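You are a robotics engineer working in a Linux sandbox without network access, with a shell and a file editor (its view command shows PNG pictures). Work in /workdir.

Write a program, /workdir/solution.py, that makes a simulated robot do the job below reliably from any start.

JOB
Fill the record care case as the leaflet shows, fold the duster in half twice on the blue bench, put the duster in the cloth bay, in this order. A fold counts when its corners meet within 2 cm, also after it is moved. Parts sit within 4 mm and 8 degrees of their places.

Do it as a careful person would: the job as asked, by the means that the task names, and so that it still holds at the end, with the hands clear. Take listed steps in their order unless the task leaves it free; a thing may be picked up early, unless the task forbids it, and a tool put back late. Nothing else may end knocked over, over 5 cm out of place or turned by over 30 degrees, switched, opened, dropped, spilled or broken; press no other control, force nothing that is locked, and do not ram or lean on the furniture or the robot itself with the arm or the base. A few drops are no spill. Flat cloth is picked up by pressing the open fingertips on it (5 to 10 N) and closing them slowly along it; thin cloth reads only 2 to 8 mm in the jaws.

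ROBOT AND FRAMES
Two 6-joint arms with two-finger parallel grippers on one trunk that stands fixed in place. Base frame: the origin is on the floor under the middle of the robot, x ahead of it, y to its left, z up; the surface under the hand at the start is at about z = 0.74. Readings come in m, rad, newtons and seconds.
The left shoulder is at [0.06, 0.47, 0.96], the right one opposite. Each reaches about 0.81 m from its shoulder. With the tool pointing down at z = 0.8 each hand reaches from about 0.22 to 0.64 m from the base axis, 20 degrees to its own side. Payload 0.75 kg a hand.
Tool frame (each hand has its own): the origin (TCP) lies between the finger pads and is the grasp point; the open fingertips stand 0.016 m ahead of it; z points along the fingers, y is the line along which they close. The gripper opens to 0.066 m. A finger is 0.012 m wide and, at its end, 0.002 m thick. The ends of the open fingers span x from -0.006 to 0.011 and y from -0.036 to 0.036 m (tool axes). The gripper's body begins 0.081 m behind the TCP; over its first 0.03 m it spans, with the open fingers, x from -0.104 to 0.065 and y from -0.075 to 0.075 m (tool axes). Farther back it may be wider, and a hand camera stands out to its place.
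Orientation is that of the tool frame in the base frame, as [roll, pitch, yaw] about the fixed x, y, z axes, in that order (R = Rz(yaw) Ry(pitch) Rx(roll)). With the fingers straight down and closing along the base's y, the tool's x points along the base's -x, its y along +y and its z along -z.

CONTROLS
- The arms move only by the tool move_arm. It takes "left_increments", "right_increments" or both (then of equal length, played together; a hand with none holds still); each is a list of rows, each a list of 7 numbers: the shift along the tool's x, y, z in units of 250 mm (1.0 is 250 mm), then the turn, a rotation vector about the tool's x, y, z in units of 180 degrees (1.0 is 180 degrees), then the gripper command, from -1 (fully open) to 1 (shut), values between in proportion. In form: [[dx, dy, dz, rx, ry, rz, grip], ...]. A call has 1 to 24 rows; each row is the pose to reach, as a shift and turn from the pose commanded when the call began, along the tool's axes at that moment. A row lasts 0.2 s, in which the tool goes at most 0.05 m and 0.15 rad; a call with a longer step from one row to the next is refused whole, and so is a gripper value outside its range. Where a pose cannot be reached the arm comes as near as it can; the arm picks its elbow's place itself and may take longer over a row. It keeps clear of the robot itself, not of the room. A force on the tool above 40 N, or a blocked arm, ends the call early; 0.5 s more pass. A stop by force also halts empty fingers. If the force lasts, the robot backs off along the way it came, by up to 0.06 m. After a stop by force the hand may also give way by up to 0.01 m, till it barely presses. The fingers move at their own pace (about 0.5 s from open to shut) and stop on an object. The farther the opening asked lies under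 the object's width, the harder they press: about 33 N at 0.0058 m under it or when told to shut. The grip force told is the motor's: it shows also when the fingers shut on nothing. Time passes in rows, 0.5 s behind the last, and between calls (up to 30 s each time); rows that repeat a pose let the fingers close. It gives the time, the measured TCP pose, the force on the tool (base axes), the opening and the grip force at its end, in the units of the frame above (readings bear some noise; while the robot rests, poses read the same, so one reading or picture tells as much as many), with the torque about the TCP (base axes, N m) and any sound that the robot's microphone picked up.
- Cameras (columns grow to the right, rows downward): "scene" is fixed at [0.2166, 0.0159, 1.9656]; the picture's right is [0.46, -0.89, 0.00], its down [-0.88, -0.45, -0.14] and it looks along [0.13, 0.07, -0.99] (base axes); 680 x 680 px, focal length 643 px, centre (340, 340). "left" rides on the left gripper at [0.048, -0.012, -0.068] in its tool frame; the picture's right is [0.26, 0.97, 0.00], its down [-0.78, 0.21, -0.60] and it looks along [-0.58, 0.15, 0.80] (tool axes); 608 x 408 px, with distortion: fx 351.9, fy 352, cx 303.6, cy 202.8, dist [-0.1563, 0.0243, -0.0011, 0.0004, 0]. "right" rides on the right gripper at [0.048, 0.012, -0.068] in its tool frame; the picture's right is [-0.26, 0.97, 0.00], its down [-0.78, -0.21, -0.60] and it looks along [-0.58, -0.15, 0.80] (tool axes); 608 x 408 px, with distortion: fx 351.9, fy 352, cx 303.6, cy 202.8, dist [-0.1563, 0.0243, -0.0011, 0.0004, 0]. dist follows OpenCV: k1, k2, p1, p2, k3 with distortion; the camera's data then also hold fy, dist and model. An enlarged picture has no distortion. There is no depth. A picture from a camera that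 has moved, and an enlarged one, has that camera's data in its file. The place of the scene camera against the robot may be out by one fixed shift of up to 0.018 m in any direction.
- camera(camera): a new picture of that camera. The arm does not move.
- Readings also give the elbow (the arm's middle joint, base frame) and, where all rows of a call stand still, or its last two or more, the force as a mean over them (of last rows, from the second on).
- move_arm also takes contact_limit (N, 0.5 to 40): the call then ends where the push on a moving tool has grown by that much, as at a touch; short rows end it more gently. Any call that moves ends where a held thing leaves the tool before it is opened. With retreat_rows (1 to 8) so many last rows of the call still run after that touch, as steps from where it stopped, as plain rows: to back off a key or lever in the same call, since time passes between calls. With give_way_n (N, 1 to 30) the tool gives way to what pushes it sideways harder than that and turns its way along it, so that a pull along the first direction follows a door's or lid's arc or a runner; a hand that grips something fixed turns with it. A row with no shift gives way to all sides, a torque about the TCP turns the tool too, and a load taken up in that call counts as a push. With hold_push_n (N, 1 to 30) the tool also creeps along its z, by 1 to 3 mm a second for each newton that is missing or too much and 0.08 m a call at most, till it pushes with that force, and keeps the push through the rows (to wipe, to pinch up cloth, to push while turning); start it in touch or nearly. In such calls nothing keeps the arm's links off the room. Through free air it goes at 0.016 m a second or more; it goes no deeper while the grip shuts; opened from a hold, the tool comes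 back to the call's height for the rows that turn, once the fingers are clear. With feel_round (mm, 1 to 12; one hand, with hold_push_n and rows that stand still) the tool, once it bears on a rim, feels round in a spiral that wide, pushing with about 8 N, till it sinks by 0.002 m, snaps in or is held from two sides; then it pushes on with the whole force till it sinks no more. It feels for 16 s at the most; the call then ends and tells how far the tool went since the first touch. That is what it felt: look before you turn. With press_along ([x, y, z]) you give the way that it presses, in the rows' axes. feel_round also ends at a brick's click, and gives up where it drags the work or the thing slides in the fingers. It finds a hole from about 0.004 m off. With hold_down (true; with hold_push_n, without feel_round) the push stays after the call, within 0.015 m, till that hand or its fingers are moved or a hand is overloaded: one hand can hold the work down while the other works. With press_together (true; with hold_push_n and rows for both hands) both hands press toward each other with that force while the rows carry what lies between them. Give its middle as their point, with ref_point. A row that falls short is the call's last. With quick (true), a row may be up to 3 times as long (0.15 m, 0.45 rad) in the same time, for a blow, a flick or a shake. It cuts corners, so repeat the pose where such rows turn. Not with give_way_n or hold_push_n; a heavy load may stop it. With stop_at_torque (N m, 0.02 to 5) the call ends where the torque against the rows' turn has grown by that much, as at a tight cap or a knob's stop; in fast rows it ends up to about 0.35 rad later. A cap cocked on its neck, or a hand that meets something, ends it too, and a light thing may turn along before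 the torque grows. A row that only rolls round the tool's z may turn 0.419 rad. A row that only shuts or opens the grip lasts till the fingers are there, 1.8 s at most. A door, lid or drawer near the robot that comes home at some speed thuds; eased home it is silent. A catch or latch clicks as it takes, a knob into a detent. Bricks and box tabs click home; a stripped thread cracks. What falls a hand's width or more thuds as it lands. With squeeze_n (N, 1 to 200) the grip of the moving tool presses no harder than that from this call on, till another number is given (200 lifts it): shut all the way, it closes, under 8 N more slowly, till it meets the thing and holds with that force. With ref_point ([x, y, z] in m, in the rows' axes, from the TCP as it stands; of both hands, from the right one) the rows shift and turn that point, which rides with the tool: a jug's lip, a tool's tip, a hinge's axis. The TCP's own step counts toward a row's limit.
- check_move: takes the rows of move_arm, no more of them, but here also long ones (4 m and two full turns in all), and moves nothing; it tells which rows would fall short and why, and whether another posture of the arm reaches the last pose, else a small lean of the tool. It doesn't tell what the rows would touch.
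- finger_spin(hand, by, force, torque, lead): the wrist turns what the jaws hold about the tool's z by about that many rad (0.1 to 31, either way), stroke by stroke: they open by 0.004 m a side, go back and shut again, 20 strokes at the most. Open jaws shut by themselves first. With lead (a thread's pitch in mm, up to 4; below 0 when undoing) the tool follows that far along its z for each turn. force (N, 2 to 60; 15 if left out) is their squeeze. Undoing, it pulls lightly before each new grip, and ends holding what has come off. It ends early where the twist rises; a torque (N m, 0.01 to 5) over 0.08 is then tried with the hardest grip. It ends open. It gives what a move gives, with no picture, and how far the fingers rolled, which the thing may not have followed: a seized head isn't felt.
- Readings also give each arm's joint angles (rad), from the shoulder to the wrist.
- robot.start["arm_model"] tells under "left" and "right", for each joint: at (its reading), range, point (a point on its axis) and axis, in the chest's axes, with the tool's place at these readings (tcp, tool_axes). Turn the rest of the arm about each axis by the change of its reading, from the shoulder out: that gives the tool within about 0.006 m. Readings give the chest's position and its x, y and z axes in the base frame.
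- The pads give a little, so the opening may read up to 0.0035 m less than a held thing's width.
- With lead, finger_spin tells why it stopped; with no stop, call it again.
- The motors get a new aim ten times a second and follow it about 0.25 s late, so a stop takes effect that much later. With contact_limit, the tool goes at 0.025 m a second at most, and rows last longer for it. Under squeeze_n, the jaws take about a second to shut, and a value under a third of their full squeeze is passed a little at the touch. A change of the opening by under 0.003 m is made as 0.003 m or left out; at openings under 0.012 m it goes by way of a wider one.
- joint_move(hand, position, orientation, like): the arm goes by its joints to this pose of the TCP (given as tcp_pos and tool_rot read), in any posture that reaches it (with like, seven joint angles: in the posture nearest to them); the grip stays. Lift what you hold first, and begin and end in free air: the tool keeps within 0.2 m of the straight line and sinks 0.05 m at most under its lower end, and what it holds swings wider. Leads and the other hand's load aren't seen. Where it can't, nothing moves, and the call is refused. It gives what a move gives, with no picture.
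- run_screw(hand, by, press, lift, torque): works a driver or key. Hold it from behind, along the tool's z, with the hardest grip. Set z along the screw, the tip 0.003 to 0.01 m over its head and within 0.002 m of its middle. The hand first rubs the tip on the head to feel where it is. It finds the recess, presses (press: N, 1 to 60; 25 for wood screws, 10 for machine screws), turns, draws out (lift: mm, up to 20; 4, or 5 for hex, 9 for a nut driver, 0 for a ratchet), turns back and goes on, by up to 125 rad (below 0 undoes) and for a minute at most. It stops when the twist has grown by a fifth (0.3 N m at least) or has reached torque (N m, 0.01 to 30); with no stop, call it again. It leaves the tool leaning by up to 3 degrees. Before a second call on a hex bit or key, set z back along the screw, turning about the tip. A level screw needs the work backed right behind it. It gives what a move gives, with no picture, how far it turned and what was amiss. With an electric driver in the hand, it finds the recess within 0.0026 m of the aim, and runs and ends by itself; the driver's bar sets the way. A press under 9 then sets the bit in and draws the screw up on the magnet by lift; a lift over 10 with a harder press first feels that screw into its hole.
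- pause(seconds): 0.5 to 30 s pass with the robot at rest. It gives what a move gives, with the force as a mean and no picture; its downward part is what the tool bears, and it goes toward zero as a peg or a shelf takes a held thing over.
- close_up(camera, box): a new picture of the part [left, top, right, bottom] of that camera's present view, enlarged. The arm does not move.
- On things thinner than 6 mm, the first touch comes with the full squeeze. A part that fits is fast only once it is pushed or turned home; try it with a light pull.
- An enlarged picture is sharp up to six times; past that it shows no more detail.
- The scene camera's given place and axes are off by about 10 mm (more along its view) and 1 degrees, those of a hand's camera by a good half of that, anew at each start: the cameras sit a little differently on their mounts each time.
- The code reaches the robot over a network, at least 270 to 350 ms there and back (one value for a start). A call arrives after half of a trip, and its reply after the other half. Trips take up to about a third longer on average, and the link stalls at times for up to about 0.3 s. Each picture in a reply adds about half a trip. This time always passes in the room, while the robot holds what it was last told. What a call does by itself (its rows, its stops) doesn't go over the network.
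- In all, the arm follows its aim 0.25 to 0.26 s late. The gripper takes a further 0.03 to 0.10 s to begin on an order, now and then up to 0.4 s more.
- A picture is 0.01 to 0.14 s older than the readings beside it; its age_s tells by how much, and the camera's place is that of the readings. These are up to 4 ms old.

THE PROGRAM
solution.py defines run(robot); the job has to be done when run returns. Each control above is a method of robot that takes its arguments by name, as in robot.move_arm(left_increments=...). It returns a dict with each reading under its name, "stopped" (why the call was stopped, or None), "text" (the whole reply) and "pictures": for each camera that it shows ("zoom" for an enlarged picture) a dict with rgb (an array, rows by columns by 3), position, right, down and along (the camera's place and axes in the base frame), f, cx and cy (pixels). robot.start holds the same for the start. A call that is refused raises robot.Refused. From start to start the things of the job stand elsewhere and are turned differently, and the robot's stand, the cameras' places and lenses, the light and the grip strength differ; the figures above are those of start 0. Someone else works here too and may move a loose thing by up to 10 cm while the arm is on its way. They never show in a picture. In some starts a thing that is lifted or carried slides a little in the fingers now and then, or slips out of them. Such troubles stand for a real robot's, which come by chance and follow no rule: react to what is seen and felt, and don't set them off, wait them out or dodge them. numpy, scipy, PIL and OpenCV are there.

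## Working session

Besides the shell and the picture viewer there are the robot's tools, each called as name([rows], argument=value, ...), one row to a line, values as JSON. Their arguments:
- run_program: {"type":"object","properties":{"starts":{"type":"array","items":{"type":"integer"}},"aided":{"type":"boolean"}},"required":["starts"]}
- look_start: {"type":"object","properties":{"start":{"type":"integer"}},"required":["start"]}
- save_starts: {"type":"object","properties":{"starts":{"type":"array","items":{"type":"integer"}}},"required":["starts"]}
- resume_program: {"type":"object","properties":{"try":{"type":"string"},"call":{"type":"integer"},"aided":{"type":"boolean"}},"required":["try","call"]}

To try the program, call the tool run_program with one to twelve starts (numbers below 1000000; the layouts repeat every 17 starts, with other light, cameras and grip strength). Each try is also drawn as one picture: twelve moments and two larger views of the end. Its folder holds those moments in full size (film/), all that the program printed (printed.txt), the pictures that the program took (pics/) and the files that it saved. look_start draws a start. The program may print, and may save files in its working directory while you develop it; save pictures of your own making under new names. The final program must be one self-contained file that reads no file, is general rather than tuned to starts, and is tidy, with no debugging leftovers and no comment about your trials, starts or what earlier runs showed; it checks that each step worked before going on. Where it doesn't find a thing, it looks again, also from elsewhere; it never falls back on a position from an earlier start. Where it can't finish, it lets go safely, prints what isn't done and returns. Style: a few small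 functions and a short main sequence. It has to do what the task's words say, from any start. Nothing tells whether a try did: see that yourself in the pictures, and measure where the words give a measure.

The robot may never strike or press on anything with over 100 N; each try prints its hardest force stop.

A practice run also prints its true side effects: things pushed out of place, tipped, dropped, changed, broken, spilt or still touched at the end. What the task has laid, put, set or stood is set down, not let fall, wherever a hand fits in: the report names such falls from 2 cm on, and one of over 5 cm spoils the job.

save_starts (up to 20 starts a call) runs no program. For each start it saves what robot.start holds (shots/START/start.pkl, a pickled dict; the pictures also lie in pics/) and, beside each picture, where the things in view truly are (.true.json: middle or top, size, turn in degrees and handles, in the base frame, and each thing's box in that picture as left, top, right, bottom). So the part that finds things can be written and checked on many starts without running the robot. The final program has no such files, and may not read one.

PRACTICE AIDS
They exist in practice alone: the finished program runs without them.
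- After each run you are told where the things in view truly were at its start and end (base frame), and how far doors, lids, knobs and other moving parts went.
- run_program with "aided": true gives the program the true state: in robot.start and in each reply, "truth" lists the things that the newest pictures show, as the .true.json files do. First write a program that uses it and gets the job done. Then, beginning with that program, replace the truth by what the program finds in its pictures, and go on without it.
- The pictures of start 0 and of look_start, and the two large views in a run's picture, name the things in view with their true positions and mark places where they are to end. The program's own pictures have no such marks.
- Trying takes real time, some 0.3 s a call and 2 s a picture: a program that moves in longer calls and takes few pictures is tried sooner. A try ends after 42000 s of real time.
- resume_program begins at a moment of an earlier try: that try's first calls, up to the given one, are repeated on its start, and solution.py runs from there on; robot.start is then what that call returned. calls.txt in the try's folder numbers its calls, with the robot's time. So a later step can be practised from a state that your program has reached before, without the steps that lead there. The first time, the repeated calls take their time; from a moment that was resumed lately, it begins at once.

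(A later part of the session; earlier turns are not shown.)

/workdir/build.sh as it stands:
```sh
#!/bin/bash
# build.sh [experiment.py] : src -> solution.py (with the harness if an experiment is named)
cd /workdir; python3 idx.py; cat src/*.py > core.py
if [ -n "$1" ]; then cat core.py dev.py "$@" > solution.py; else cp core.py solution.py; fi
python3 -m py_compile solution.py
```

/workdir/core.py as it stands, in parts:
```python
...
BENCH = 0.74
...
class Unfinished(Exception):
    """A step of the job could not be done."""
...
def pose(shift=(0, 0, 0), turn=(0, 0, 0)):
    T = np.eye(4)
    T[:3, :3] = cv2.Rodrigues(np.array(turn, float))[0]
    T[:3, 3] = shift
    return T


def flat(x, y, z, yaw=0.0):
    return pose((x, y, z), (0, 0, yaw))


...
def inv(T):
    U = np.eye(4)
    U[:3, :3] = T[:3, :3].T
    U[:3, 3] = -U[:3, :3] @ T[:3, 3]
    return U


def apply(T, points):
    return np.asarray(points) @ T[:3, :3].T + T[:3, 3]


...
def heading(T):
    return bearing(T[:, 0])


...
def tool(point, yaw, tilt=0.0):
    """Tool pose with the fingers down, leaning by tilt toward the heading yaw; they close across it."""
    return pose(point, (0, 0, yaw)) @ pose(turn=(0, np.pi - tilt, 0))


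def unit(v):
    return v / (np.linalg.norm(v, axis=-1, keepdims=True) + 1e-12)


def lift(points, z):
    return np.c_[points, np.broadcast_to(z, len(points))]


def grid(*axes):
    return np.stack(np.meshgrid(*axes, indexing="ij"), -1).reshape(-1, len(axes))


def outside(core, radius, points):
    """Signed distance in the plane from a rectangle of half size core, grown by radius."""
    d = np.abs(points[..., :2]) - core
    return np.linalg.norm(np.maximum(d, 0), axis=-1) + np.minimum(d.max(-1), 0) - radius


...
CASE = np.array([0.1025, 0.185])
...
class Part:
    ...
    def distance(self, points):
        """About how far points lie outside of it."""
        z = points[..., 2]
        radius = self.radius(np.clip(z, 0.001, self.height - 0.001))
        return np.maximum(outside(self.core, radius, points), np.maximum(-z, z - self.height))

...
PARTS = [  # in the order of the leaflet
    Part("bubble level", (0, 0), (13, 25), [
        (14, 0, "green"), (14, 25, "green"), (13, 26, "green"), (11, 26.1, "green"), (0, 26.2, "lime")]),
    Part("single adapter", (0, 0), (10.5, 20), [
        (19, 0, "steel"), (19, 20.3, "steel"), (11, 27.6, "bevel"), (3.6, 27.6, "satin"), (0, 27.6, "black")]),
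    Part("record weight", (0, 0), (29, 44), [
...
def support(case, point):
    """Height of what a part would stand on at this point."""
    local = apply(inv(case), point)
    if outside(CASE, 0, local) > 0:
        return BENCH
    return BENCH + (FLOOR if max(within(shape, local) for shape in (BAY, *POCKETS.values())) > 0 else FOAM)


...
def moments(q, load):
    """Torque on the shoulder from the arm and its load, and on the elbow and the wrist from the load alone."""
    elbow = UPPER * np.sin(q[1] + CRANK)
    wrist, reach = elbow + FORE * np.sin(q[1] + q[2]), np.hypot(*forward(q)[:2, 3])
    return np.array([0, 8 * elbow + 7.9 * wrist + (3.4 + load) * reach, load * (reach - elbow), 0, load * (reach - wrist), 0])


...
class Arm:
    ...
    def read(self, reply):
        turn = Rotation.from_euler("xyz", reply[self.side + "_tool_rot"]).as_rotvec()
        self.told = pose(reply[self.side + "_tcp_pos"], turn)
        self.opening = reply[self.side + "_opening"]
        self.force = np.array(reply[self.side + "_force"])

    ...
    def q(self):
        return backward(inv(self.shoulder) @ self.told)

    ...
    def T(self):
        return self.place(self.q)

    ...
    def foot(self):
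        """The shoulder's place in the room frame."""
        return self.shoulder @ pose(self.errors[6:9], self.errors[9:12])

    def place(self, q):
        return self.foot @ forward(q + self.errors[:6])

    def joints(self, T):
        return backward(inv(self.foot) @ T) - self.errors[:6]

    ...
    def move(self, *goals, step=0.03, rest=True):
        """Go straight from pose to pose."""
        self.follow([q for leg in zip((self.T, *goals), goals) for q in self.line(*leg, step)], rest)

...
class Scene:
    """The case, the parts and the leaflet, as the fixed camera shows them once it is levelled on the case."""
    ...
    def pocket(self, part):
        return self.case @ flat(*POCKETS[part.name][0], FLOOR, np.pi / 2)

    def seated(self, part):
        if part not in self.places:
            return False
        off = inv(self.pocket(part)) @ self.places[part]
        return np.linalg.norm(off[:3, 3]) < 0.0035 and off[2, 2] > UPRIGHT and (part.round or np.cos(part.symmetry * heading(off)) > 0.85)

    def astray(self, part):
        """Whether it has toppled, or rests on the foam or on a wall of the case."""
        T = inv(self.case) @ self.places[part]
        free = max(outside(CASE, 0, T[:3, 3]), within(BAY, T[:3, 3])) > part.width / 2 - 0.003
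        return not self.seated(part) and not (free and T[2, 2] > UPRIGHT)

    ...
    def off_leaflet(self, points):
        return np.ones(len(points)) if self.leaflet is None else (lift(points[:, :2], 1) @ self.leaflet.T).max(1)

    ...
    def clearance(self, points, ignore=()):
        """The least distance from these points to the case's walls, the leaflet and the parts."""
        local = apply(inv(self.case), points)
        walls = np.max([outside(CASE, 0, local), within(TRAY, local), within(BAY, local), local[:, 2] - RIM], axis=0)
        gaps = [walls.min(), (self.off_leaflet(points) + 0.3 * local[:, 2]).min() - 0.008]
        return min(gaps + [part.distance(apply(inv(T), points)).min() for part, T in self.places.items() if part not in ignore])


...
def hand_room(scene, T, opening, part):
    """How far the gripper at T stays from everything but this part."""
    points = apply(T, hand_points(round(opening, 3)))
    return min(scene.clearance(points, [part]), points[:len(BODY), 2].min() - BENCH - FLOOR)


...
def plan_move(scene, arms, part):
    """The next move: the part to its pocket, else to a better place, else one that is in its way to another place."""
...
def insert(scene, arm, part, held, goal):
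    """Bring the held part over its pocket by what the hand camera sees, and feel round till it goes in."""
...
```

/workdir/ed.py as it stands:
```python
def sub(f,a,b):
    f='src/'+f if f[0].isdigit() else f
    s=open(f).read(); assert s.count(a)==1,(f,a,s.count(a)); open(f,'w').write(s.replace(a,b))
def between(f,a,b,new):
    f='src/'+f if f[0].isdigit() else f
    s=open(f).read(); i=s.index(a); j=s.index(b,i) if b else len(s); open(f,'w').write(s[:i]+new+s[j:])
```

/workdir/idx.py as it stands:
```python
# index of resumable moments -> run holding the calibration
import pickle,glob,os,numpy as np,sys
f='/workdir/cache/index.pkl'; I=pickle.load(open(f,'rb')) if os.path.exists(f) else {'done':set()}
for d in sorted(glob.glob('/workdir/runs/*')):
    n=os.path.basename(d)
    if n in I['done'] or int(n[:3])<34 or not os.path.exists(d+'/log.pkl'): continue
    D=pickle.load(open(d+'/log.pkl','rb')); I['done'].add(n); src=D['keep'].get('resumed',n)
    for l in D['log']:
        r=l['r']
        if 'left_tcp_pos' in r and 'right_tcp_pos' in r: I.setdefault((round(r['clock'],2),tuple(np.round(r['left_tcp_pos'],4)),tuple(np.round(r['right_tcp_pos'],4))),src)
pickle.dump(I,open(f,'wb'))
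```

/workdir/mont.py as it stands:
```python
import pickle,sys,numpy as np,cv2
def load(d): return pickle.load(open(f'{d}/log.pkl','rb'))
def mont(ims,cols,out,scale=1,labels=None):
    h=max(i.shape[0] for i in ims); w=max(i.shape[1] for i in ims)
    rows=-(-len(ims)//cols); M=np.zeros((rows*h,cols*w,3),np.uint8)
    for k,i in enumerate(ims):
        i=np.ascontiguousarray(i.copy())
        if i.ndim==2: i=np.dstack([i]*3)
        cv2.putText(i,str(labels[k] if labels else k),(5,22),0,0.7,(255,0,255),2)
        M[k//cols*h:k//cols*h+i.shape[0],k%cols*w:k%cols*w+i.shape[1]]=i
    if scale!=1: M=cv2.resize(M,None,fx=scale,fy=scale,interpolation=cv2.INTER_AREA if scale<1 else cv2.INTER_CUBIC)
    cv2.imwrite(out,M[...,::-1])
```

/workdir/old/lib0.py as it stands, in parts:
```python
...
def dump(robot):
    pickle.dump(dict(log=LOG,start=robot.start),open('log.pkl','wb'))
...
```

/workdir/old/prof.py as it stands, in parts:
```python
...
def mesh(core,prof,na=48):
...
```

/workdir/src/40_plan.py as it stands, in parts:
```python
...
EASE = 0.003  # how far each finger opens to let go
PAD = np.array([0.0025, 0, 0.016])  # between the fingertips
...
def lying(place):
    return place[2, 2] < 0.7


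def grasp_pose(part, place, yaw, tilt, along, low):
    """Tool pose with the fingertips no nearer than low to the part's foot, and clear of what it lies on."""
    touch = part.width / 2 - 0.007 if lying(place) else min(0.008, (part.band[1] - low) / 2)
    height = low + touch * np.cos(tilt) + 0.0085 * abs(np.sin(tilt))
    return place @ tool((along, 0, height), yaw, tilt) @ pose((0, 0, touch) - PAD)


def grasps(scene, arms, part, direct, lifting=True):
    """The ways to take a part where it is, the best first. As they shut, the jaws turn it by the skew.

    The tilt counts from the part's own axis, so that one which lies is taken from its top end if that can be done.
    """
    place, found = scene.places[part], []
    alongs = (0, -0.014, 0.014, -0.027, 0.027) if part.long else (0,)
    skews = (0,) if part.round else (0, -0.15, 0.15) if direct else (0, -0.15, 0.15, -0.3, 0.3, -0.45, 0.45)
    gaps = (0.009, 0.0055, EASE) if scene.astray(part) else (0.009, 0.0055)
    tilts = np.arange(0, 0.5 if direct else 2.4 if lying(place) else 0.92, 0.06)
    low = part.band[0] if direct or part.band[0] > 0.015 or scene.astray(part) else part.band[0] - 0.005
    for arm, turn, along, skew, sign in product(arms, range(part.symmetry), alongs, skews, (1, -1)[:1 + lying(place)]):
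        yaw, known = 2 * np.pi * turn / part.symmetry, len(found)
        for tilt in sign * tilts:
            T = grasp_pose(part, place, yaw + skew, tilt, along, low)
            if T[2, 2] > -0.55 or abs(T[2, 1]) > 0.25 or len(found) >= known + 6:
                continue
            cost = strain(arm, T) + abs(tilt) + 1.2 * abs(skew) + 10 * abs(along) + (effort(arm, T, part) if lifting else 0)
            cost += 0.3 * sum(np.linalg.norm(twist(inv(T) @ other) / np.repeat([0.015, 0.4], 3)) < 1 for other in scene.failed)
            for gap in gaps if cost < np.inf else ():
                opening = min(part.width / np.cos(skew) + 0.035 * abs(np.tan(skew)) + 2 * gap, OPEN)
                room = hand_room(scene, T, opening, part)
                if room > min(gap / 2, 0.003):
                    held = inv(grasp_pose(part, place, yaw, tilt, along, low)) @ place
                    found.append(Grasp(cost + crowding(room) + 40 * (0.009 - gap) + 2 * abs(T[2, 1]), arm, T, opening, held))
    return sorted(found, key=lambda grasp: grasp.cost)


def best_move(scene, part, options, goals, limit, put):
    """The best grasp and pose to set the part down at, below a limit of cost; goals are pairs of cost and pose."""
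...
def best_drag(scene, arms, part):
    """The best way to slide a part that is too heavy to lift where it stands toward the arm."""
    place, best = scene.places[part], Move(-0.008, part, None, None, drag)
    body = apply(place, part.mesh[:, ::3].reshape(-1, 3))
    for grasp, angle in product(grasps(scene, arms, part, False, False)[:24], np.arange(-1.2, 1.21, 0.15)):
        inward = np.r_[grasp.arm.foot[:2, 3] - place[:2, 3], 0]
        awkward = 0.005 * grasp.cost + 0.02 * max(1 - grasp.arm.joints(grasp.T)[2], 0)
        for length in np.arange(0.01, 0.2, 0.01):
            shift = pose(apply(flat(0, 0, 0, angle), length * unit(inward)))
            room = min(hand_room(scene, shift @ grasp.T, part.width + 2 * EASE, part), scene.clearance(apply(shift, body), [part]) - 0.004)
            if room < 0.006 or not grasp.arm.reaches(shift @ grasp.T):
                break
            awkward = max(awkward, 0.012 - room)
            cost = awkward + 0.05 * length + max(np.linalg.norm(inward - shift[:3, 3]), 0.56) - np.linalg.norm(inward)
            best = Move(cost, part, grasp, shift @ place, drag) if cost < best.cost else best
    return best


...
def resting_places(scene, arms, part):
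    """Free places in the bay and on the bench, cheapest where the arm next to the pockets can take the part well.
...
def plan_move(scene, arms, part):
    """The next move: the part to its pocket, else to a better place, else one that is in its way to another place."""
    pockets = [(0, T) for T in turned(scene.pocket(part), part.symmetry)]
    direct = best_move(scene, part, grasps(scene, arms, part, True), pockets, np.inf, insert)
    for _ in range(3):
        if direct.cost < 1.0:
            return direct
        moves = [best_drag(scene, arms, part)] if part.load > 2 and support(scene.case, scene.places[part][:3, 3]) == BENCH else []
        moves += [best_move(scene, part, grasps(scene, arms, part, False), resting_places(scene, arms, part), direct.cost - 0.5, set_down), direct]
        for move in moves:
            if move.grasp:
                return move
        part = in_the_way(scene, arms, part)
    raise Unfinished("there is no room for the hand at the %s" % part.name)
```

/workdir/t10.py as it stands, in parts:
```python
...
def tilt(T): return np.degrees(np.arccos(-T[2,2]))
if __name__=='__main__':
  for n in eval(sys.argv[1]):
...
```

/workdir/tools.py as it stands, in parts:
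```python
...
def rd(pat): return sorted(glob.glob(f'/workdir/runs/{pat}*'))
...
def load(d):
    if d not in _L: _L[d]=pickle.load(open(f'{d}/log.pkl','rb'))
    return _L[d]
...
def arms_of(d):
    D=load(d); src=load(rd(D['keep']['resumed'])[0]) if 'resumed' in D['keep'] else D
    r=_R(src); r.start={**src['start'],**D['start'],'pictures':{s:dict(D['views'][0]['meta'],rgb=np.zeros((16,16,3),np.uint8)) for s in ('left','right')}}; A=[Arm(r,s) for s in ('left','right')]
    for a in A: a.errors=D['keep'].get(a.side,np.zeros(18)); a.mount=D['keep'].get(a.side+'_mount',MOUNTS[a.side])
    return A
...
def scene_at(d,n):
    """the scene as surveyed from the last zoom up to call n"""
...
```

```bash
cd /workdir && cat > t86.py <<'E'
# moves by the other person: parts that changed place before the robot ever held them
from tools import *
import re
n=0
for d in sorted(glob.glob('runs/*_start*')):
    if not os.path.exists(d+'/log.pkl') or not os.path.exists(d+'/notes.txt'): continue
    t=open(d+'/notes.txt').read()
    if 'PLAN' not in t: continue
    try: D=pickle.load(open(d+'/log.pkl','rb'))
    except Exception as e: continue
    P=D['keep'].get('places')
    if not P: continue
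    n+=1; ks=sorted(P)
    for m in re.finditer(r"\[(\d+) \d+\] RETRY.*?the ([a-z ]+) is not where it was",t):
        k,name=int(m[1]),m[2]; a=[j for j in ks if j<k]; b=[j for j in ks if j>k]
        if a and b and name in P[a[-1]][1]:
            A,B=P[a[-1]][1][name],P[b[0]][1][name]; s=(B-A)[:2,3]
            if np.linalg.norm(s)>0.015: print(d[5:],name,A[:2,3].round(3),'->',B[:2,3].round(3),'by',(s*1000).round(),round(np.linalg.norm(s)*1000),'r',np.linalg.norm(A[:2,3]).round(3),np.linalg.norm(B[:2,3]).round(3))
print(n)
E
python3 t86.py
```

```text
070_start13 record brush [0.568 0.05 ] -> [0.55  0.003] by [-18. -47.] 50 r 0.57 0.55
070_start14 record brush [0.542 0.002] -> [0.6   0.012] by [58. 10.] 59 r 0.542 0.6
070_start7 record brush [ 0.527 -0.189] -> [ 0.599 -0.142] by [73. 47.] 87 r 0.56 0.616
091_start7 record brush [ 0.527 -0.189] -> [ 0.568 -0.157] by [42. 32.] 53 r 0.56 0.589
126_start65 record weight [ 0.553 -0.207] -> [ 0.597 -0.175] by [44. 31.] 54 r 0.591 0.623
127_start68 bubble level [ 0.657 -0.214] -> [ 0.615 -0.246] by [-42. -32.] 53 r 0.691 0.663
127_start71 spare stylus pod [ 0.655 -0.314] -> [ 0.639 -0.385] by [-16. -71.] 73 r 0.727 0.746
127_start74 bubble level [ 0.62  -0.253] -> [ 0.597 -0.332] by [-23. -79.] 83 r 0.67 0.683
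127_start75 single adapter [ 0.528 -0.308] -> [ 0.527 -0.388] by [ -1. -79.] 79 r 0.612 0.654
136_start92 spare stylus pod [ 0.708 -0.38 ] -> [ 0.644 -0.326] by [-64.  54.] 84 r 0.803 0.722
143_start109 spare stylus pod [ 0.685 -0.447] -> [ 0.683 -0.502] by [ -2. -55.] 55 r 0.818 0.847
144_start123 record weight [ 0.555 -0.212] -> [ 0.588 -0.134] by [34. 78.] 85 r 0.594 0.604
144_start126 single adapter [ 0.549 -0.32 ] -> [ 0.555 -0.371] by [  6. -51.] 51 r 0.636 0.668
149_start136 bubble level [ 0.668 -0.225] -> [ 0.644 -0.317] by [-24. -92.] 96 r 0.705 0.718
149_start139 record brush [0.602 0.054] -> [0.536 0.063] by [-66.   9.] 66 r 0.604 0.54
149_start141 record weight [ 0.558 -0.094] -> [ 0.557 -0.15 ] by [ -0. -56.] 56 r 0.565 0.577
149_start144 bubble level [ 0.537 -0.245] -> [ 0.546 -0.296] by [  9. -51.] 52 r 0.59 0.621
149_start145 record weight [ 0.574 -0.178] -> [ 0.636 -0.108] by [61. 70.] 93 r 0.601 0.645
150_start156 record weight [ 0.559 -0.218] -> [ 0.599 -0.198] by [39. 20.] 44 r 0.6 0.63
151_start160 record brush [ 0.533 -0.229] -> [ 0.53  -0.285] by [ -3. -57.] 57 r 0.579 0.602
151_start162 spare stylus pod [ 0.632 -0.319] -> [ 0.713 -0.366] by [ 81. -47.] 94 r 0.708 0.802
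152_start167 record weight [ 0.529 -0.085] -> [ 0.517 -0.171] by [-11. -86.] 86 r 0.535 0.545
152_start168 record weight [ 0.62  -0.081] -> [ 0.618 -0.151] by [ -2. -70.] 70 r 0.626 0.636
154_start180 single adapter [ 0.583 -0.152] -> [ 0.511 -0.174] by [-72. -22.] 75 r 0.602 0.54
154_start186 record brush [0.553 0.055] -> [ 0.574 -0.017] by [ 21. -72.] 75 r 0.555 0.574
154_start195 record weight [ 0.523 -0.2  ] -> [ 0.573 -0.184] by [51. 16.] 53 r 0.56 0.602
154_start196 bubble level [ 0.556 -0.262] -> [ 0.586 -0.333] by [ 30. -71.] 77 r 0.615 0.674
156_start204 bubble level [ 0.513 -0.454] -> [ 0.418 -0.431] by [-94.  23.] 97 r 0.685 0.6
169_start215 record weight [ 0.524 -0.231] -> [ 0.518 -0.143] by [-6. 88.] 88 r 0.573 0.537
169_start216 bubble level [ 0.551 -0.26 ] -> [ 0.577 -0.35 ] by [ 26. -90.] 94 r 0.609 0.674
169_start217 single adapter [ 0.546 -0.211] -> [ 0.59  -0.286] by [ 44. -75.] 87 r 0.586 0.656
160
```

```bash
cd /workdir && cp -r src bak/src_177 && cat > t87.py <<'E'
# planner alone, with a part moved as the other person does
import sys,time
from tools import *
from multiprocessing import Pool
name,count=sys.argv[1],int(sys.argv[2]); part=[p for p in PARTS if name in p.name][0]; idx=PARTS.index(part)
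ds=[d for r in ('169','154','152','151') for d in rd(r)]
def one(i):
    rng=np.random.default_rng(i); d=ds[i%len(ds)]; A=arms_of(d); P=load(d)['keep']['places']
    for k in sorted(P):
        S=Scene.__new__(Scene); S.case,pl=P[k]; S.places={p:pl[p.name] for p in PARTS if p.name in pl}
        if all(S.seated(p) for p in PARTS[:idx]): break
    else: return None
    try: S,V=scene_at(d,k)
    except Exception as e: return None
    T0=S.places[part]
    for _ in range(200):
        a,l=rng.uniform(0,2*np.pi),rng.uniform(0.05,0.1); T=pose((l*np.cos(a),l*np.sin(a),0))@T0; pts=apply(T,part.mesh[0:3].reshape(-1,3))
        far=min(np.linalg.norm((T-x.foot)[:2,3]) for x in A)
        if S.clearance(pts,[part])>0.008 and outside(CASE,0,apply(inv(S.case),T[:3,3]))>0 and far<0.715 and (pts[:,1]-S.case[1,3]).max()<0.285: break
    else: return None
    S.places[part]=T; out=[]; t=time.time()
    try:
        for _ in range(8):
            if S.seated(part): break
            m=plan_move(S,A,part); S.places[m.part]=m.goal; out.append(m.grasp.arm.side[0]+':'+m.put.__name__+('' if m.part is part else '('+m.part.name+')')+('[roll %.2f]'%m.grasp.T[2,1] if abs(m.grasp.T[2,1])>0.05 else ''))
        else: out.append('FAIL loop')
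    except Unfinished as e: out.append('FAIL '+str(e)+str(S.places[part][:2,3].round(3)))
    return i,T[:2,3].round(3),round(np.degrees(heading(T))%180-180),out,round(time.time()-t)
if __name__=='__main__':
    with Pool(2) as P: R=[r for r in P.map(one,range(count),1) if r]
    for r in R:
        if 'FAIL' in r[3][-1] or len(r[3])>3 or any('roll' in x for x in r[3]): print(*r)
    print(len(R),'fails',sum('FAIL' in r[3][-1] for r in R),'max t',max(r[4] for r in R))
E
export OMP_NUM_THREADS=1; time python3 t87.py "record brush" 150 2>&1 | tail -40
```

```text
23 [0.547 0.003] -79 ['FAIL the record brush is out of reach[0.547 0.003]'] 1
37 [0.613 0.038] -113 ['FAIL the record brush is out of reach[0.613 0.038]'] 1
40 [ 0.506 -0.132] -99 ['FAIL the record brush is out of reach[ 0.506 -0.132]'] 3
44 [0.539 0.006] -87 ['FAIL the record brush is out of reach[0.539 0.006]'] 1
56 [ 0.54  -0.002] -87 ['FAIL the record brush is out of reach[ 0.54  -0.002]'] 1
57 [ 0.504 -0.061] -91 ['FAIL the record brush is out of reach[ 0.504 -0.061]'] 1
76 [ 0.616 -0.071] -45 ['FAIL the record brush is out of reach[ 0.616 -0.071]'] 1
85 [0.606 0.023] -113 ['FAIL the record brush is out of reach[0.606 0.023]'] 1
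93 [ 0.563 -0.001] -93 ['FAIL the record brush is out of reach[ 0.563 -0.001]'] 1
98 [0.618 0.066] -111 ['FAIL the record brush is out of reach[0.618 0.066]'] 1
110 [0.593 0.052] -112 ['FAIL the record brush is out of reach[0.593 0.052]'] 1
113 [0.676 0.075] -92 ['FAIL the record brush is out of reach[0.676 0.075]'] 1
114 [ 0.53  -0.073] -98 ['FAIL the record brush is out of reach[ 0.53  -0.073]'] 2
121 [ 0.572 -0.025] -61 ['FAIL the record brush is out of reach[ 0.572 -0.025]'] 1
124 [ 0.601 -0.065] -45 ['FAIL the record brush is out of reach[ 0.601 -0.065]'] 1
147 fails 15 max t 6
real	1m36.590s
user	3m5.881s
sys	0m1.891s
```

```bash
cd /workdir && python3 - <<'E'
from ed import *
f='src/40_plan.py'
sub(f,'''def grasp_pose(part, place, yaw, tilt, along, low):''','''def grasp_pose(part, place, yaw, tilt, roll, along, low):''')
sub(f,'''    return place @ tool((along, 0, height), yaw, tilt) @ pose((0, 0, touch) - PAD)''','''    return place @ pose((along, 0, height), (roll, 0, 0)) @ tool((0, 0, 0), yaw, tilt) @ pose((0, 0, touch) - PAD)''')
sub(f,'''    The tilt counts from the part's own axis, so that one which lies is taken from its top end if that can be done.
''','''    The tilt counts from the part's own axis, so that one which lies is taken from its top end if that can be done.
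    To drag a long part that lies across the arm's reach, the hand may also roll.
''')
sub(f,'''    for arm, turn, along, skew, sign in product(arms, range(part.symmetry), alongs, skews, (1, -1)[:1 + lying(place)]):''','''    rolls = (0, -0.2, 0.2, -0.4, 0.4) if part.long and not lifting else (0,)
    for arm, turn, along, skew, roll, sign in product(arms, range(part.symmetry), alongs, skews, rolls, (1, -1)[:1 + lying(place)]):''')
sub(f,'''grasp_pose(part, place, yaw + skew, tilt, along, low)
            if T[2, 2] > -0.55 or abs(T[2, 1]) > 0.25 or''','''grasp_pose(part, place, yaw + skew, tilt, roll, along, low)
            if T[2, 2] > -0.55 or abs(T[2, 1]) > 0.25 + abs(roll) or''')
sub(f,'''grasp_pose(part, place, yaw, tilt, along, low)) @ place''','''grasp_pose(part, place, yaw, tilt, roll, along, low)) @ place''')
sub(f,'''"""The best way to slide a part that is too heavy to lift where it stands toward the arm."""''','''"""The best way to slide a part that cannot be lifted where it stands toward the arm."""''')
sub(f,'''        moves = [best_drag(scene, arms, part)] if part.load > 2 and support(scene.case, scene.places[part][:3, 3]) == BENCH else []
        moves += [best_move(scene, part, grasps(scene, arms, part, False), resting_places(scene, arms, part), direct.cost - 0.5, set_down), direct]
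''','''        moves = [best_move(scene, part, grasps(scene, arms, part, False), resting_places(scene, arms, part), direct.cost - 0.5, set_down), direct]
        if (part.load > 2 or not any(move.grasp for move in moves)) and support(scene.case, scene.places[part][:3, 3]) == BENCH:
            moves.insert(0, best_drag(scene, arms, part))
''')
E
./build.sh; export OMP_NUM_THREADS=1; time python3 t87.py "record brush" 150 2>&1 | tail -40
```

```text
4 [ 0.601 -0.09 ] -99 ['r:drag[roll -0.39]', 'r:insert'] 5
9 [ 0.578 -0.041] -91 ['l:drag[roll 0.39]', 'l:set_down', 'r:insert'] 5
23 [0.547 0.003] -79 ['FAIL the record brush is out of reach[0.547 0.003]'] 6
24 [ 0.567 -0.025] -106 ['l:drag[roll 0.35]', 'l:set_down', 'l:set_down', 'r:insert'] 7
37 [0.613 0.038] -113 ['l:drag[roll 0.35]', 'l:set_down', 'r:insert'] 11
40 [ 0.506 -0.132] -99 ['r:set_down(wash bottle)', 'r:set_down(stylus fluid bottle)', 'r:set_down(stylus fluid bottle)', 'r:set_down(stylus brush)', 'r:set_down(stylus brush)', 'r:set_down(wash bottle)', 'r:set_down(stylus fluid bottle)', 'r:set_down(wash bottle)', 'FAIL loop'] 92
42 [ 0.584 -0.078] -92 ['r:drag[roll -0.39]', 'r:set_down', 'r:insert'] 5
44 [0.539 0.006] -87 ['FAIL the record brush is out of reach[0.539 0.006]'] 7
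45 [ 0.598 -0.046] -93 ['r:drag[roll -0.39]', 'r:insert'] 5
56 [ 0.54  -0.002] -87 ['FAIL the record brush is out of reach[ 0.54  -0.002]'] 6
57 [ 0.504 -0.061] -91 ['FAIL the record brush is out of reach[ 0.504 -0.061]'] 7
76 [ 0.616 -0.071] -45 ['r:drag[roll 0.35]', 'r:set_down', 'r:insert'] 4
81 [ 0.616 -0.092] -99 ['r:drag[roll -0.37]', 'r:insert'] 4
85 [0.606 0.023] -113 ['l:drag[roll 0.35]', 'l:set_down', 'r:insert'] 12
93 [ 0.563 -0.001] -93 ['FAIL the record brush is out of reach[ 0.563 -0.001]'] 7
98 [0.618 0.066] -111 ['l:drag[roll 0.37]', 'l:set_down', 'r:insert'] 11
110 [0.593 0.052] -112 ['l:drag[roll 0.37]', 'l:set_down', 'r:insert'] 11
113 [0.676 0.075] -92 ['l:drag[roll 0.18]', 'l:set_down', 'r:insert'] 11
114 [ 0.53  -0.073] -98 ['FAIL the record brush is out of reach[ 0.53  -0.073]'] 7
121 [ 0.572 -0.025] -61 ['l:drag[roll -0.37]', 'l:set_down', 'r:insert'] 8
124 [ 0.601 -0.065] -45 ['r:drag[roll 0.37]', 'r:insert'] 5
125 [ 0.609 -0.046] -89 ['r:drag[roll -0.39]', 'r:insert'] 6
131 [ 0.594 -0.075] -91 ['r:drag[roll -0.39]', 'r:set_down(wash bottle)', 'r:insert'] 14
147 fails 7 max t 92
real	3m25.719s
user	6m45.145s
sys	0m1.288s
```

```bash
cd /workdir && cat > /tmp/q.py <<'E'
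import sys; sys.path.insert(0,'/workdir'); sys.argv=['','record brush','1']
import t87
from tools import *
import core
def spy(S,A,part):
    T=S.places[part]; L=inv(S.case)@T
    print('case',S.case[:2,3].round(3),round(heading(S.case),3),'feet',[a.foot[:3,3].round(3) for a in A],'local',L[:3,3].round(3),'room',round(S.clearance(apply(T,part.mesh[0:3].reshape(-1,3)),[part]),3),'dist',[np.linalg.norm((T-a.foot)[:2,3]).round(3) for a in A]); raise Unfinished('x')
t87.plan_move=spy
for i in (23,44,56,93,57,114,40): print(i,t87.ds[i%len(t87.ds)][-12:],end=' '); t87.one(i)
E
python3 /tmp/q.py
```

```text
23 154_start196 case [ 0.409 -0.136] -0.012 feet [array([0.086, 0.495, 0.962]), array([ 0.057, -0.445,  0.961])] local [0.136 0.141 0.   ] room 0.01 dist [np.float64(0.674), np.float64(0.664)]
44 151_start163 case [ 0.408 -0.139] -0.003 feet [array([0.061, 0.486, 0.96 ]), array([ 0.064, -0.454,  0.96 ])] local [ 0.131  0.146 -0.   ] room 0.011 dist [np.float64(0.677), np.float64(0.661)]
56 169_start214 case [ 0.408 -0.149] 0.008 feet [array([0.055, 0.471, 0.962]), array([ 0.067, -0.467,  0.961])] local [ 0.134  0.146 -0.   ] room 0.014 dist [np.float64(0.678), np.float64(0.663)]
93 151_start164 case [ 0.423 -0.131] -0.015 feet [array([0.095, 0.496, 0.963]), array([ 0.071, -0.44 ,  0.961])] local [ 0.138  0.132 -0.   ] room 0.018 dist [np.float64(0.683), np.float64(0.659)]
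57 169_start215 case [ 0.373 -0.175] 0.02 feet [array([0.023, 0.441, 0.96 ]), array([ 0.033, -0.496,  0.961])] local [ 0.134  0.111 -0.   ] room 0.014 dist [np.float64(0.695), np.float64(0.642)]
114 154_start191 case [ 0.396 -0.167] 0.003 feet [array([0.062, 0.458, 0.96 ]), array([ 0.062, -0.487,  0.961])] local [ 0.134  0.094 -0.   ] room 0.011 dist [np.float64(0.708), np.float64(0.625)]
40 151_start159 case [ 0.372 -0.16 ] 0.0 feet [array([0.032, 0.462, 0.961]), array([ 0.035, -0.475,  0.962])] local [0.134 0.028 0.   ] room 0.01 dist [np.float64(0.76), np.float64(0.583)]
```

```bash
cd /workdir && cat > /tmp/q.py <<'E'
import sys; sys.path.insert(0,'/workdir')
from tools import *
import re
G={p.name:[] for p in PARTS}; M=[]
for d in sorted(glob.glob('/workdir/runs/*_start*')):
    if not os.path.exists(d+'/log.pkl') or not os.path.exists(d+'/notes.txt') or d[14:17]<'126': continue
    t=open(d+'/notes.txt').read()
    if 'PLAN' not in t: continue
    P=pickle.load(open(d+'/log.pkl','rb'))['keep'].get('places')
    if not P: continue
    ks=sorted(P); gap=lambda k,p: round(1000*outside(CASE,0,apply(inv(P[k][0])@P[k][1][p.name],p.mesh.reshape(-1,3))).min())
    for p in PARTS:
        if p.name in P[ks[0]][1]: G[p.name].append(gap(ks[0],p))
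    for m in re.finditer(r"\[(\d+) \d+\] RETRY.*?the ([a-z ]+) is not where it was",t):
        b=[j for j in ks if j>int(m[1])]
        if b and m[2] in G: M.append(gap(b[0],[p for p in PARTS if p.name==m[2]][0]))
for n,g in G.items(): print(n,len(g),sorted(g)[:14])
print(sorted(M))
E
python3 /tmp/q.py
```

```text
bubble level 142 [18, 18, 18, 18, 18, 18, 18, 18, 23, 23, 23, 23, 23, 23]
single adapter 142 [20, 20, 20, 20, 20, 20, 20, 20, 20, 21, 21, 21, 21, 21]
record weight 142 [20, 20, 20, 20, 20, 20, 20, 23, 23, 23, 23, 23, 23, 23]
spare stylus pod 142 [26, 26, 26, 26, 26, 26, 26, 27, 27, 27, 27, 27, 28, 28]
record brush 142 [18, 18, 18, 18, 18, 18, 18, 18, 18, 18, 19, 19, 19, 19]
stylus fluid bottle 142 [82, 82, 82, 82, 82, 82, 82, 82, 84, 84, 84, 84, 84, 84]
stylus brush 142 [16, 16, 16, 16, 17, 17, 17, 17, 17, 20, 20, 20, 20, 20]
wash bottle 142 [16, 16, 16, 16, 17, 17, 17, 17, 76, 76, 77, 77, 77, 77]
[-58, -53, -52, 9, 12, 17, 18, 21, 26, 35, 36, 41, 44, 57, 57, 60, 65, 65, 68, 68, 69, 72, 75, 85, 92, 94, 97, 111, 134, 134, 134, 134, 134, 134, 134, 134, 134, 134, 134, 134, 134, 134, 134, 134, 134, 134, 134, 134, 134, 134, 134, 134, 134, 134, 134, 134, 134, 134, 134, 134, 134, 134, 134, 134, 134, 134, 134, 134, 134, 134, 134, 134, 134, 160, 212]
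```

```bash
cd /workdir && python3 - <<'E'
from ed import *
f='src/40_plan.py'
sub(f,'''    height = low + touch * np.cos(tilt) + 0.0085 * abs(np.sin(tilt))
''','''    height = low + touch * np.cos(tilt) + 0.0085 * abs(np.sin(tilt)) + part.width / 2 * abs(np.sin(roll))
''')
E
ls shots | wc -l; ls shots/$(ls shots | head -1) shots/$(ls shots | head -1)/pics; cat > /tmp/q.py <<'E'
import sys; sys.path.insert(0,'/workdir')
from tools import *
L={}
for d in sorted(glob.glob('/workdir/runs/*_start*')):
    if not os.path.exists(d+'/log.pkl') or d[14:17] not in ('169','154','152','151','149','144','143'): continue
    P=pickle.load(open(d+'/log.pkl','rb'))['keep'].get('places')
    if not P: continue
    c,pl=P[min(P)]
    if len(pl)==8: L[int(d.split('start')[-1])%17]={n:inv(c)@T for n,T in pl.items()}
pickle.dump(L,open('/workdir/cache/layouts.pkl','wb')); print(sorted(L))
for p in PARTS:
    X=np.array([np.r_[l[p.name][:2,3]*1000,np.degrees(heading(l[p.name]))%180-180] for k,l in L.items() if k!=7]); print(p.name,X.mean(0).round(),X.min(0).round(),X.max(0).round(),'| 7:',(L[7][p.name][:2,3]*1000).round())
print(sorted(round(1000*min(a.distance(apply(inv(l[a.name])@l[b.name],b.mesh[:4].reshape(-1,3))+(0,0,.003)).min() for a in PARTS for b in PARTS if a is not b)) for l in L.values()))
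print([(k,(l['record brush'][:2,3]*1000).round().astype(int).tolist(),round(np.degrees(heading(l['record brush']))%180-180)) for k,l in sorted(L.items())])
E
python3 /tmp/q.py
```

```text
37
shots/0:
pics
start.pkl

shots/0/pics:
000_left.json
000_left.png
000_left.true.json
000_right.json
000_right.png
000_right.true.json
000_scene.json
000_scene.png
000_scene.true.json
[0, 1, 2, 3, 4, 5, 6, 7, 8, 9, 10, 11, 12, 13, 14, 15, 16]
bubble level [180. -88. -57.] [ 134. -123. -180.] [250. -32.  -0.] | 7: [214. -96.]
single adapter [160.  -8. -57.] [ 142.  -39. -180.] [229.  30.  -0.] | 7: [142.  43.]
record weight [193.  85. -57.] [ 148.   57. -180.] [243. 127.  -0.] | 7: [236. 143.]
spare stylus pod [ 216. -143. -120.] [ 148. -188. -178.] [263. -70.  -7.] | 7: [284. -58.]
record brush [166. 182. -86.] [ 142.  113. -112.] [200. 229. -45.] | 7: [143. 135.]
stylus fluid bottle [230. -62. -57.] [ 197. -101. -180.] [307.  27.  -0.] | 7: [224.  54.]
stylus brush [ 156. -168.  -57.] [  86. -219. -180.] [243. -54.  -0.] | 7: [ 250. -137.]
wash bottle [229.  29. -57.] [ 136.   -9. -180.] [279.  96.  -0.] | 7: [284.  53.]
[20, 21, 25, 26, 26, 26, 26, 29, 30, 30, 31, 31, 35, 37, 38, 40, 46]
[(0, [154, 178], -112), (1, [182, 173], -45), (2, [169, 162], -89), (3, [200, 193], -92), (4, [142, 151], -98), (5, [174, 214], -72), (6, [146, 113], -100), (7, [143, 135], -87), (8, [168, 163], -91), (9, [164, 220], -78), (10, [142, 196], -88), (11, [164, 177], -92), (12, [172, 229], -97), (13, [165, 176], -96), (14, [148, 169], -105), (15, [196, 187], -62), (16, [174, 205], -64)]
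```

```bash
cd /workdir && cat > t88.py <<'E'
# planner alone on made-up layouts
import sys,time
from tools import *
from multiprocessing import Pool
L=pickle.load(open('cache/layouts.pkl','rb')); L.pop(7); L=list(L.values())
ds=[d for r in ('169','154','152','151') for d in rd(r) if int(d.split('start')[-1])%17!=7]
def make(i):
    rng=np.random.default_rng(i); d=ds[i%len(ds)]; A=arms_of(d); S,V=scene_at(d,min(load(d)['keep']['places'])); S.places={}
    for j in rng.permutation(8):
        p=PARTS[j]
        for _ in range(500):
            T=S.case@flat(*L[rng.integers(16)][p.name][:2,3]+rng.normal(0,0.012+_*1e-4,2),0,np.radians(rng.uniform(-115,-45))); pts=apply(T,p.mesh[0:4].reshape(-1,3))+(0,0,.002)
            if outside(CASE,0,apply(inv(S.case),pts)).min()>0.015 and S.off_leaflet(pts).min()>0.01 and all(q.distance(apply(inv(U),pts)).min()>0.02 for q,U in S.places.items()) and min(np.linalg.norm((T-x.foot)[:2,3]) for x in A)<0.72: break
        S.places[p]=T
    S.allbare=np.array([b for b in lift(grid(np.arange(0.2,0.75,0.024),S.case[1,3]+np.arange(-0.5,0.23,0.024)),BENCH) if outside(CASE,0,apply(inv(S.case),b))>0.045 and S.off_leaflet(b[None])[0]>0.042 and b[0]>=S.bare[:,0].min() and b[1]>=S.bare[:,1].min()])
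    return S,A
def rebare(S): S.bare=S.allbare[np.min([p.distance(apply(inv(T),S.allbare+(0,0,.003))) for p,T in S.places.items()],axis=0)>0.048]
def one(i):
    S,A=make(i); out=[]; t=time.time()
    try:
        for _ in range(24):
            w=[p for p in PARTS if not S.seated(p)]
            if not w: break
            rebare(S); m=plan_move(S,A,w[0]); S.places[m.part]=m.goal; out.append(m.grasp.arm.side[0]+str(PARTS.index(m.part))+m.put.__name__[0]+('*' if abs(m.grasp.T[2,1])>0.05 else ''))
        else: out.append('FAIL loop')
    except Unfinished as e: T=inv(S.case)@S.places[w[0]]; out.append('FAIL '+str(e)+str(T[:2,3].round(3))+str(round(np.degrees(heading(T))%180-180)))
    return i,' '.join(out),round(time.time()-t)
if __name__=='__main__':
    ids=eval(sys.argv[1]); R=[]
    with Pool(2) as P:
        for r in P.imap(one,ids):
            R.append(r)
            if 'FAIL' in r[1] or '*' in r[1] or len(r[1].split())>14 or len(ids)<12: print(*r,flush=True)
    print(len(R),'fails',sum('FAIL' in r[1] for r in R),'max t',max(r[2] for r in R))
E
./build.sh; export OMP_NUM_THREADS=1; time timeout 560 python3 t88.py "range(120)" 2>&1 | tail -40
```

```text
35 r0i r1i r2s r2i r3i l4d* l4s r4i r7s r5s r5i r6i r7i 16
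37 r0i r1i r2d r2d r2i r3i l4d* l4s r4i r5i r6i r7i 15
41 r0i r1i r7s l4s r5s r4s r7s r6s r6s r3s r3s r6s r6s r6s r6s r6s r6s r6s r6s r6s r6s r6s r6s r6s FAIL loop 33
76 r0i r1i r7s l4s r6s r4s r5s r6s r7s r3s r3s r3s r3s r3s r3s r3s r3s r3s r3s r3s r3s r3s r3s r3s FAIL loop 28
108 r0i r1i r7s r5s l4s r4s r3s r6s r6s r6s r6s r6s r6s r6s r6s r6s r6s r6s r6s r6s r6s r6s r6s r6s FAIL loop 37
120 fails 3 max t 37
real	8m55.032s
user	17m31.482s
sys	0m1.261s
```

```bash
cd /workdir && cat > /tmp/q.py <<'E'
import sys; sys.path.insert(0,'/workdir')
import os; os.chdir('/workdir')
from t88 import *
W=PARTS[2]
for i in (41,76,108):
    S,A=make(i); T=S.places[W]; S.places={W:T}; rebare(S)
    print(i,(inv(S.case)@T)[:2,3].round(3),[np.linalg.norm((T-a.foot)[:2,3]).round(3) for a in A])
    g=grasps(S,A,W,False,False); print(len(g),'torques',sorted(moments(x.arm.joints(x.T)+x.arm.errors[:6],W.load)[1].round(2).item() for x in g)[:4],'lift',len(grasps(S,A,W,False)),'drag',best_drag(S,A,W).cost,[x.arm.side[0] for x in g[:24]].count('r'))
E
python3 /tmp/q.py
```

```text
41 [0.233 0.095] [np.float64(0.777), np.float64(0.71)]
24 torques [12.45, 12.45, 12.48, 12.48] lift 0 drag -0.008 24
76 [0.251 0.088] [np.float64(0.798), np.float64(0.719)]
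6 torques [12.62, 12.62, 12.7, 12.7] lift 0 drag -0.008 6
108 [0.238 0.064] [np.float64(0.805), np.float64(0.696)]
26 torques [12.18, 12.18, 12.19, 12.19] lift 0 drag -0.008 24
```

```bash
cd /workdir && cat > /tmp/q.py <<'E'
import sys; sys.path.insert(0,'/workdir')
import os; os.chdir('/workdir')
from t88 import *
W=PARTS[2]
for i in (41,76,108):
    S,A=make(i); T=S.places[W]; S.places={W:T}; rebare(S)
    print(i,ds[i%len(ds)][-12:],A[1].errors[:6].round(3),'leaflet',S.off_leaflet(T[None,:3,3]).round(3))
    for g in grasps(S,A,W,False,False)[:3]:
        u=unit(np.r_[(g.arm.foot-T)[:2,3],0])
        print('  ',round(g.cost,2),g.arm.joints(g.T).round(2),'tilt',np.arccos(-g.T[2,2]).round(2),[(round(1000*hand_room(S,pose(l*u)@g.T,W.width+0.006,W)),round(1000*S.clearance(apply(pose(l*u)@T,W.mesh.reshape(-1,3)),[W]))) for l in (0,.01,.02,.04,.06,.08)])
E
python3 /tmp/q.py
```

```text
41 151_start164 [-0.006 -0.008 -0.004  0.004 -0.027  0.004] leaflet [0.028]
   0.92 [ 0.63  1.14  0.73 -0.1   0.65  0.14] tilt 0.66 [(15, -5), (25, 4), (29, 14), (29, 32), (25, 51), (21, 40)]
   0.95 [ 0.63  1.1   0.84 -0.14  0.52  0.18] tilt 0.72 [(15, -5), (25, 4), (24, 14), (24, 32), (24, 51), (19, 40)]
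   0.97 [ 0.57  1.11  0.81  0.29  0.56 -0.44] tilt 0.72 [(12, -5), (21, 4), (29, 14), (24, 32), (24, 51), (19, 40)]
76 152_start178 [ 0.003 -0.004 -0.006 -0.03  -0.019  0.003] leaflet [0.02]
   1.38 [ 0.65  1.14  0.77 -0.45  0.55  0.67] tilt 0.78 [(7, -12), (14, -5), (22, 3), (18, 19), (18, 35), (18, 50)]
   1.43 [ 0.64  1.18  0.66 -0.34  0.66  0.56] tilt 0.72 [(6, -12), (14, -5), (22, 3), (24, 19), (24, 35), (24, 50)]
   1.43 [ 0.65  1.14  0.77 -0.45  0.55  0.67] tilt 0.78 [(7, -12), (14, -5), (22, 3), (18, 19), (18, 35), (18, 50)]
108 154_start195 [ 0.001 -0.002 -0.008 -0.03  -0.019  0.006] leaflet [0.03]
   0.79 [ 0.6   1.06  0.88 -0.17  0.58  0.31] tilt 0.66 [(13, -2), (20, 5), (28, 13), (29, 29), (29, 45), (21, 44)]
   0.89 [ 0.66  1.09  0.85 -0.54  0.65  0.86] tilt 0.72 [(19, -2), (26, 5), (24, 13), (24, 29), (24, 45), (23, 44)]
   0.9 [ 0.6   1.03  0.97 -0.24  0.47  0.38] tilt 0.72 [(15, -2), (23, 5), (24, 13), (24, 29), (24, 45), (20, 44)]
```

```bash
cd /workdir && python3 - <<'E'
from ed import *
f='src/40_plan.py'
sub(f,'''    body = apply(place, part.mesh[:, ::3].reshape(-1, 3))
''','''    body = apply(place, part.mesh[:, ::3].reshape(-1, 3))
    margin = min(0.004, scene.clearance(body, [part]) - 0.007)
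''')
sub(f,'''scene.clearance(apply(shift, body), [part]) - 0.004)''','''scene.clearance(apply(shift, body), [part]) - margin)''')
sub(f,'''    gaps = (0.009, 0.0055, EASE) if scene.astray(part) else (0.009, 0.0055)
''','''    by_wall = part.long and 0 < outside(CASE, 0, apply(inv(scene.case), place[:3, 3])) < part.width / 2 + 0.022
    gaps = (0.009, 0.0055, EASE) if scene.astray(part) or by_wall else (0.009, 0.0055)
''')
sub(f,'''    low = part.band[0] if direct or part.band[0] > 0.015 or scene.astray(part) else part.band[0] - 0.005
''','''    low = part.band[0] + (0.005 if by_wall else 0 if direct or part.band[0] > 0.015 or scene.astray(part) else -0.005)
''')
sub('t88.py','p.mesh[0:4]','p.mesh[p.mesh[:,0,2]<0.004]')
sub('t87.py','part.mesh[0:3]','part.mesh[part.mesh[:,0,2]<0.004]')
E
grep -n "^CASE\|^BAY\|^TRAY\|^RIM\|FOAM" src/20_vision.py | head; ./build.sh; cat > t89.py <<'E'
# the brush alone beside the far wall
from t88 import *
B=PARTS[4]
def cell(a):
    gap,y,yaw=a; S,A=make(5); T=flat(0.2,y,0,np.radians(yaw))
    for _ in range(3): T=pose((gap-outside(CASE,0,apply(T,B.mesh.reshape(-1,3))).min(),0,0))@T
    S.places={p:S.pocket(p) for p in PARTS[:4]}; S.places[B]=S.case@T; rebare(S)
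    try: m=plan_move(S,A,B); return m.put.__name__[0]
    except Unfinished: return 'X'
ys=np.arange(0.23,0.02,-0.03); yaws=(-110,-100,-90,-80,-65,-45)
with Pool(2) as P:
    for gap in (0.009,0.012,0.016,0.02,0.024,0.03):
        R=P.map(cell,[(gap,y,w) for y in ys for w in yaws]); print(gap,' '.join(''.join(R[i*6:i*6+6]) for i in range(len(ys))),flush=True)
E
export OMP_NUM_THREADS=1; time python3 t89.py 2>&1 | tail
```

```text
109:FLOOR, FOAM, RIM = 0.006, 0.018, 0.030
110:DEPTH = FOAM - FLOOR
111:CASE = np.array([0.1025, 0.185])
112:TRAY = (0.0, -0.098), (0.0965, 0.081), 0.0
113:BAY = (0.0, 0.084), (0.0965, 0.095), 0.0
143:        top, bottom = lift(points + pocket[0], FOAM), lift(points + pocket[0], FLOOR)
146:        add(bottom, -out, (depth(pocket, bottom, FOAM) > 0.001) & (depth(TRAY, bottom, RIM) > 0.001))
152:    add(lift(points + TRAY[0], FOAM), out, facing < -0.005)
160:    colours, known = view.top_view(around[0] + ticks, around[1] + ticks, BENCH + FOAM)
0.009 ssssss ssssss ssssss dsXids iiXisd iiXiss iiXiis iiXiii
0.012 ssssss ssssss ssssds didids iidisd iidiss iidiis iiXiii
0.016 ssssss ssssss ssssss idisss iiiisd iiiiss iiiiis iiiiii
0.02 ssssss ssssss ssssss iiisss iiiisd iiiiss iiiiss iiiiii
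0.024 ssssss ssssss isssss iiisss iiiisd iiiisd iiiiss iiiiii
0.03 ssssss ssssss isssss iiisss iiiisd iiiisd iiiiss iiiiii
real	3m38.165s
user	6m42.295s
sys	0m1.157s
```

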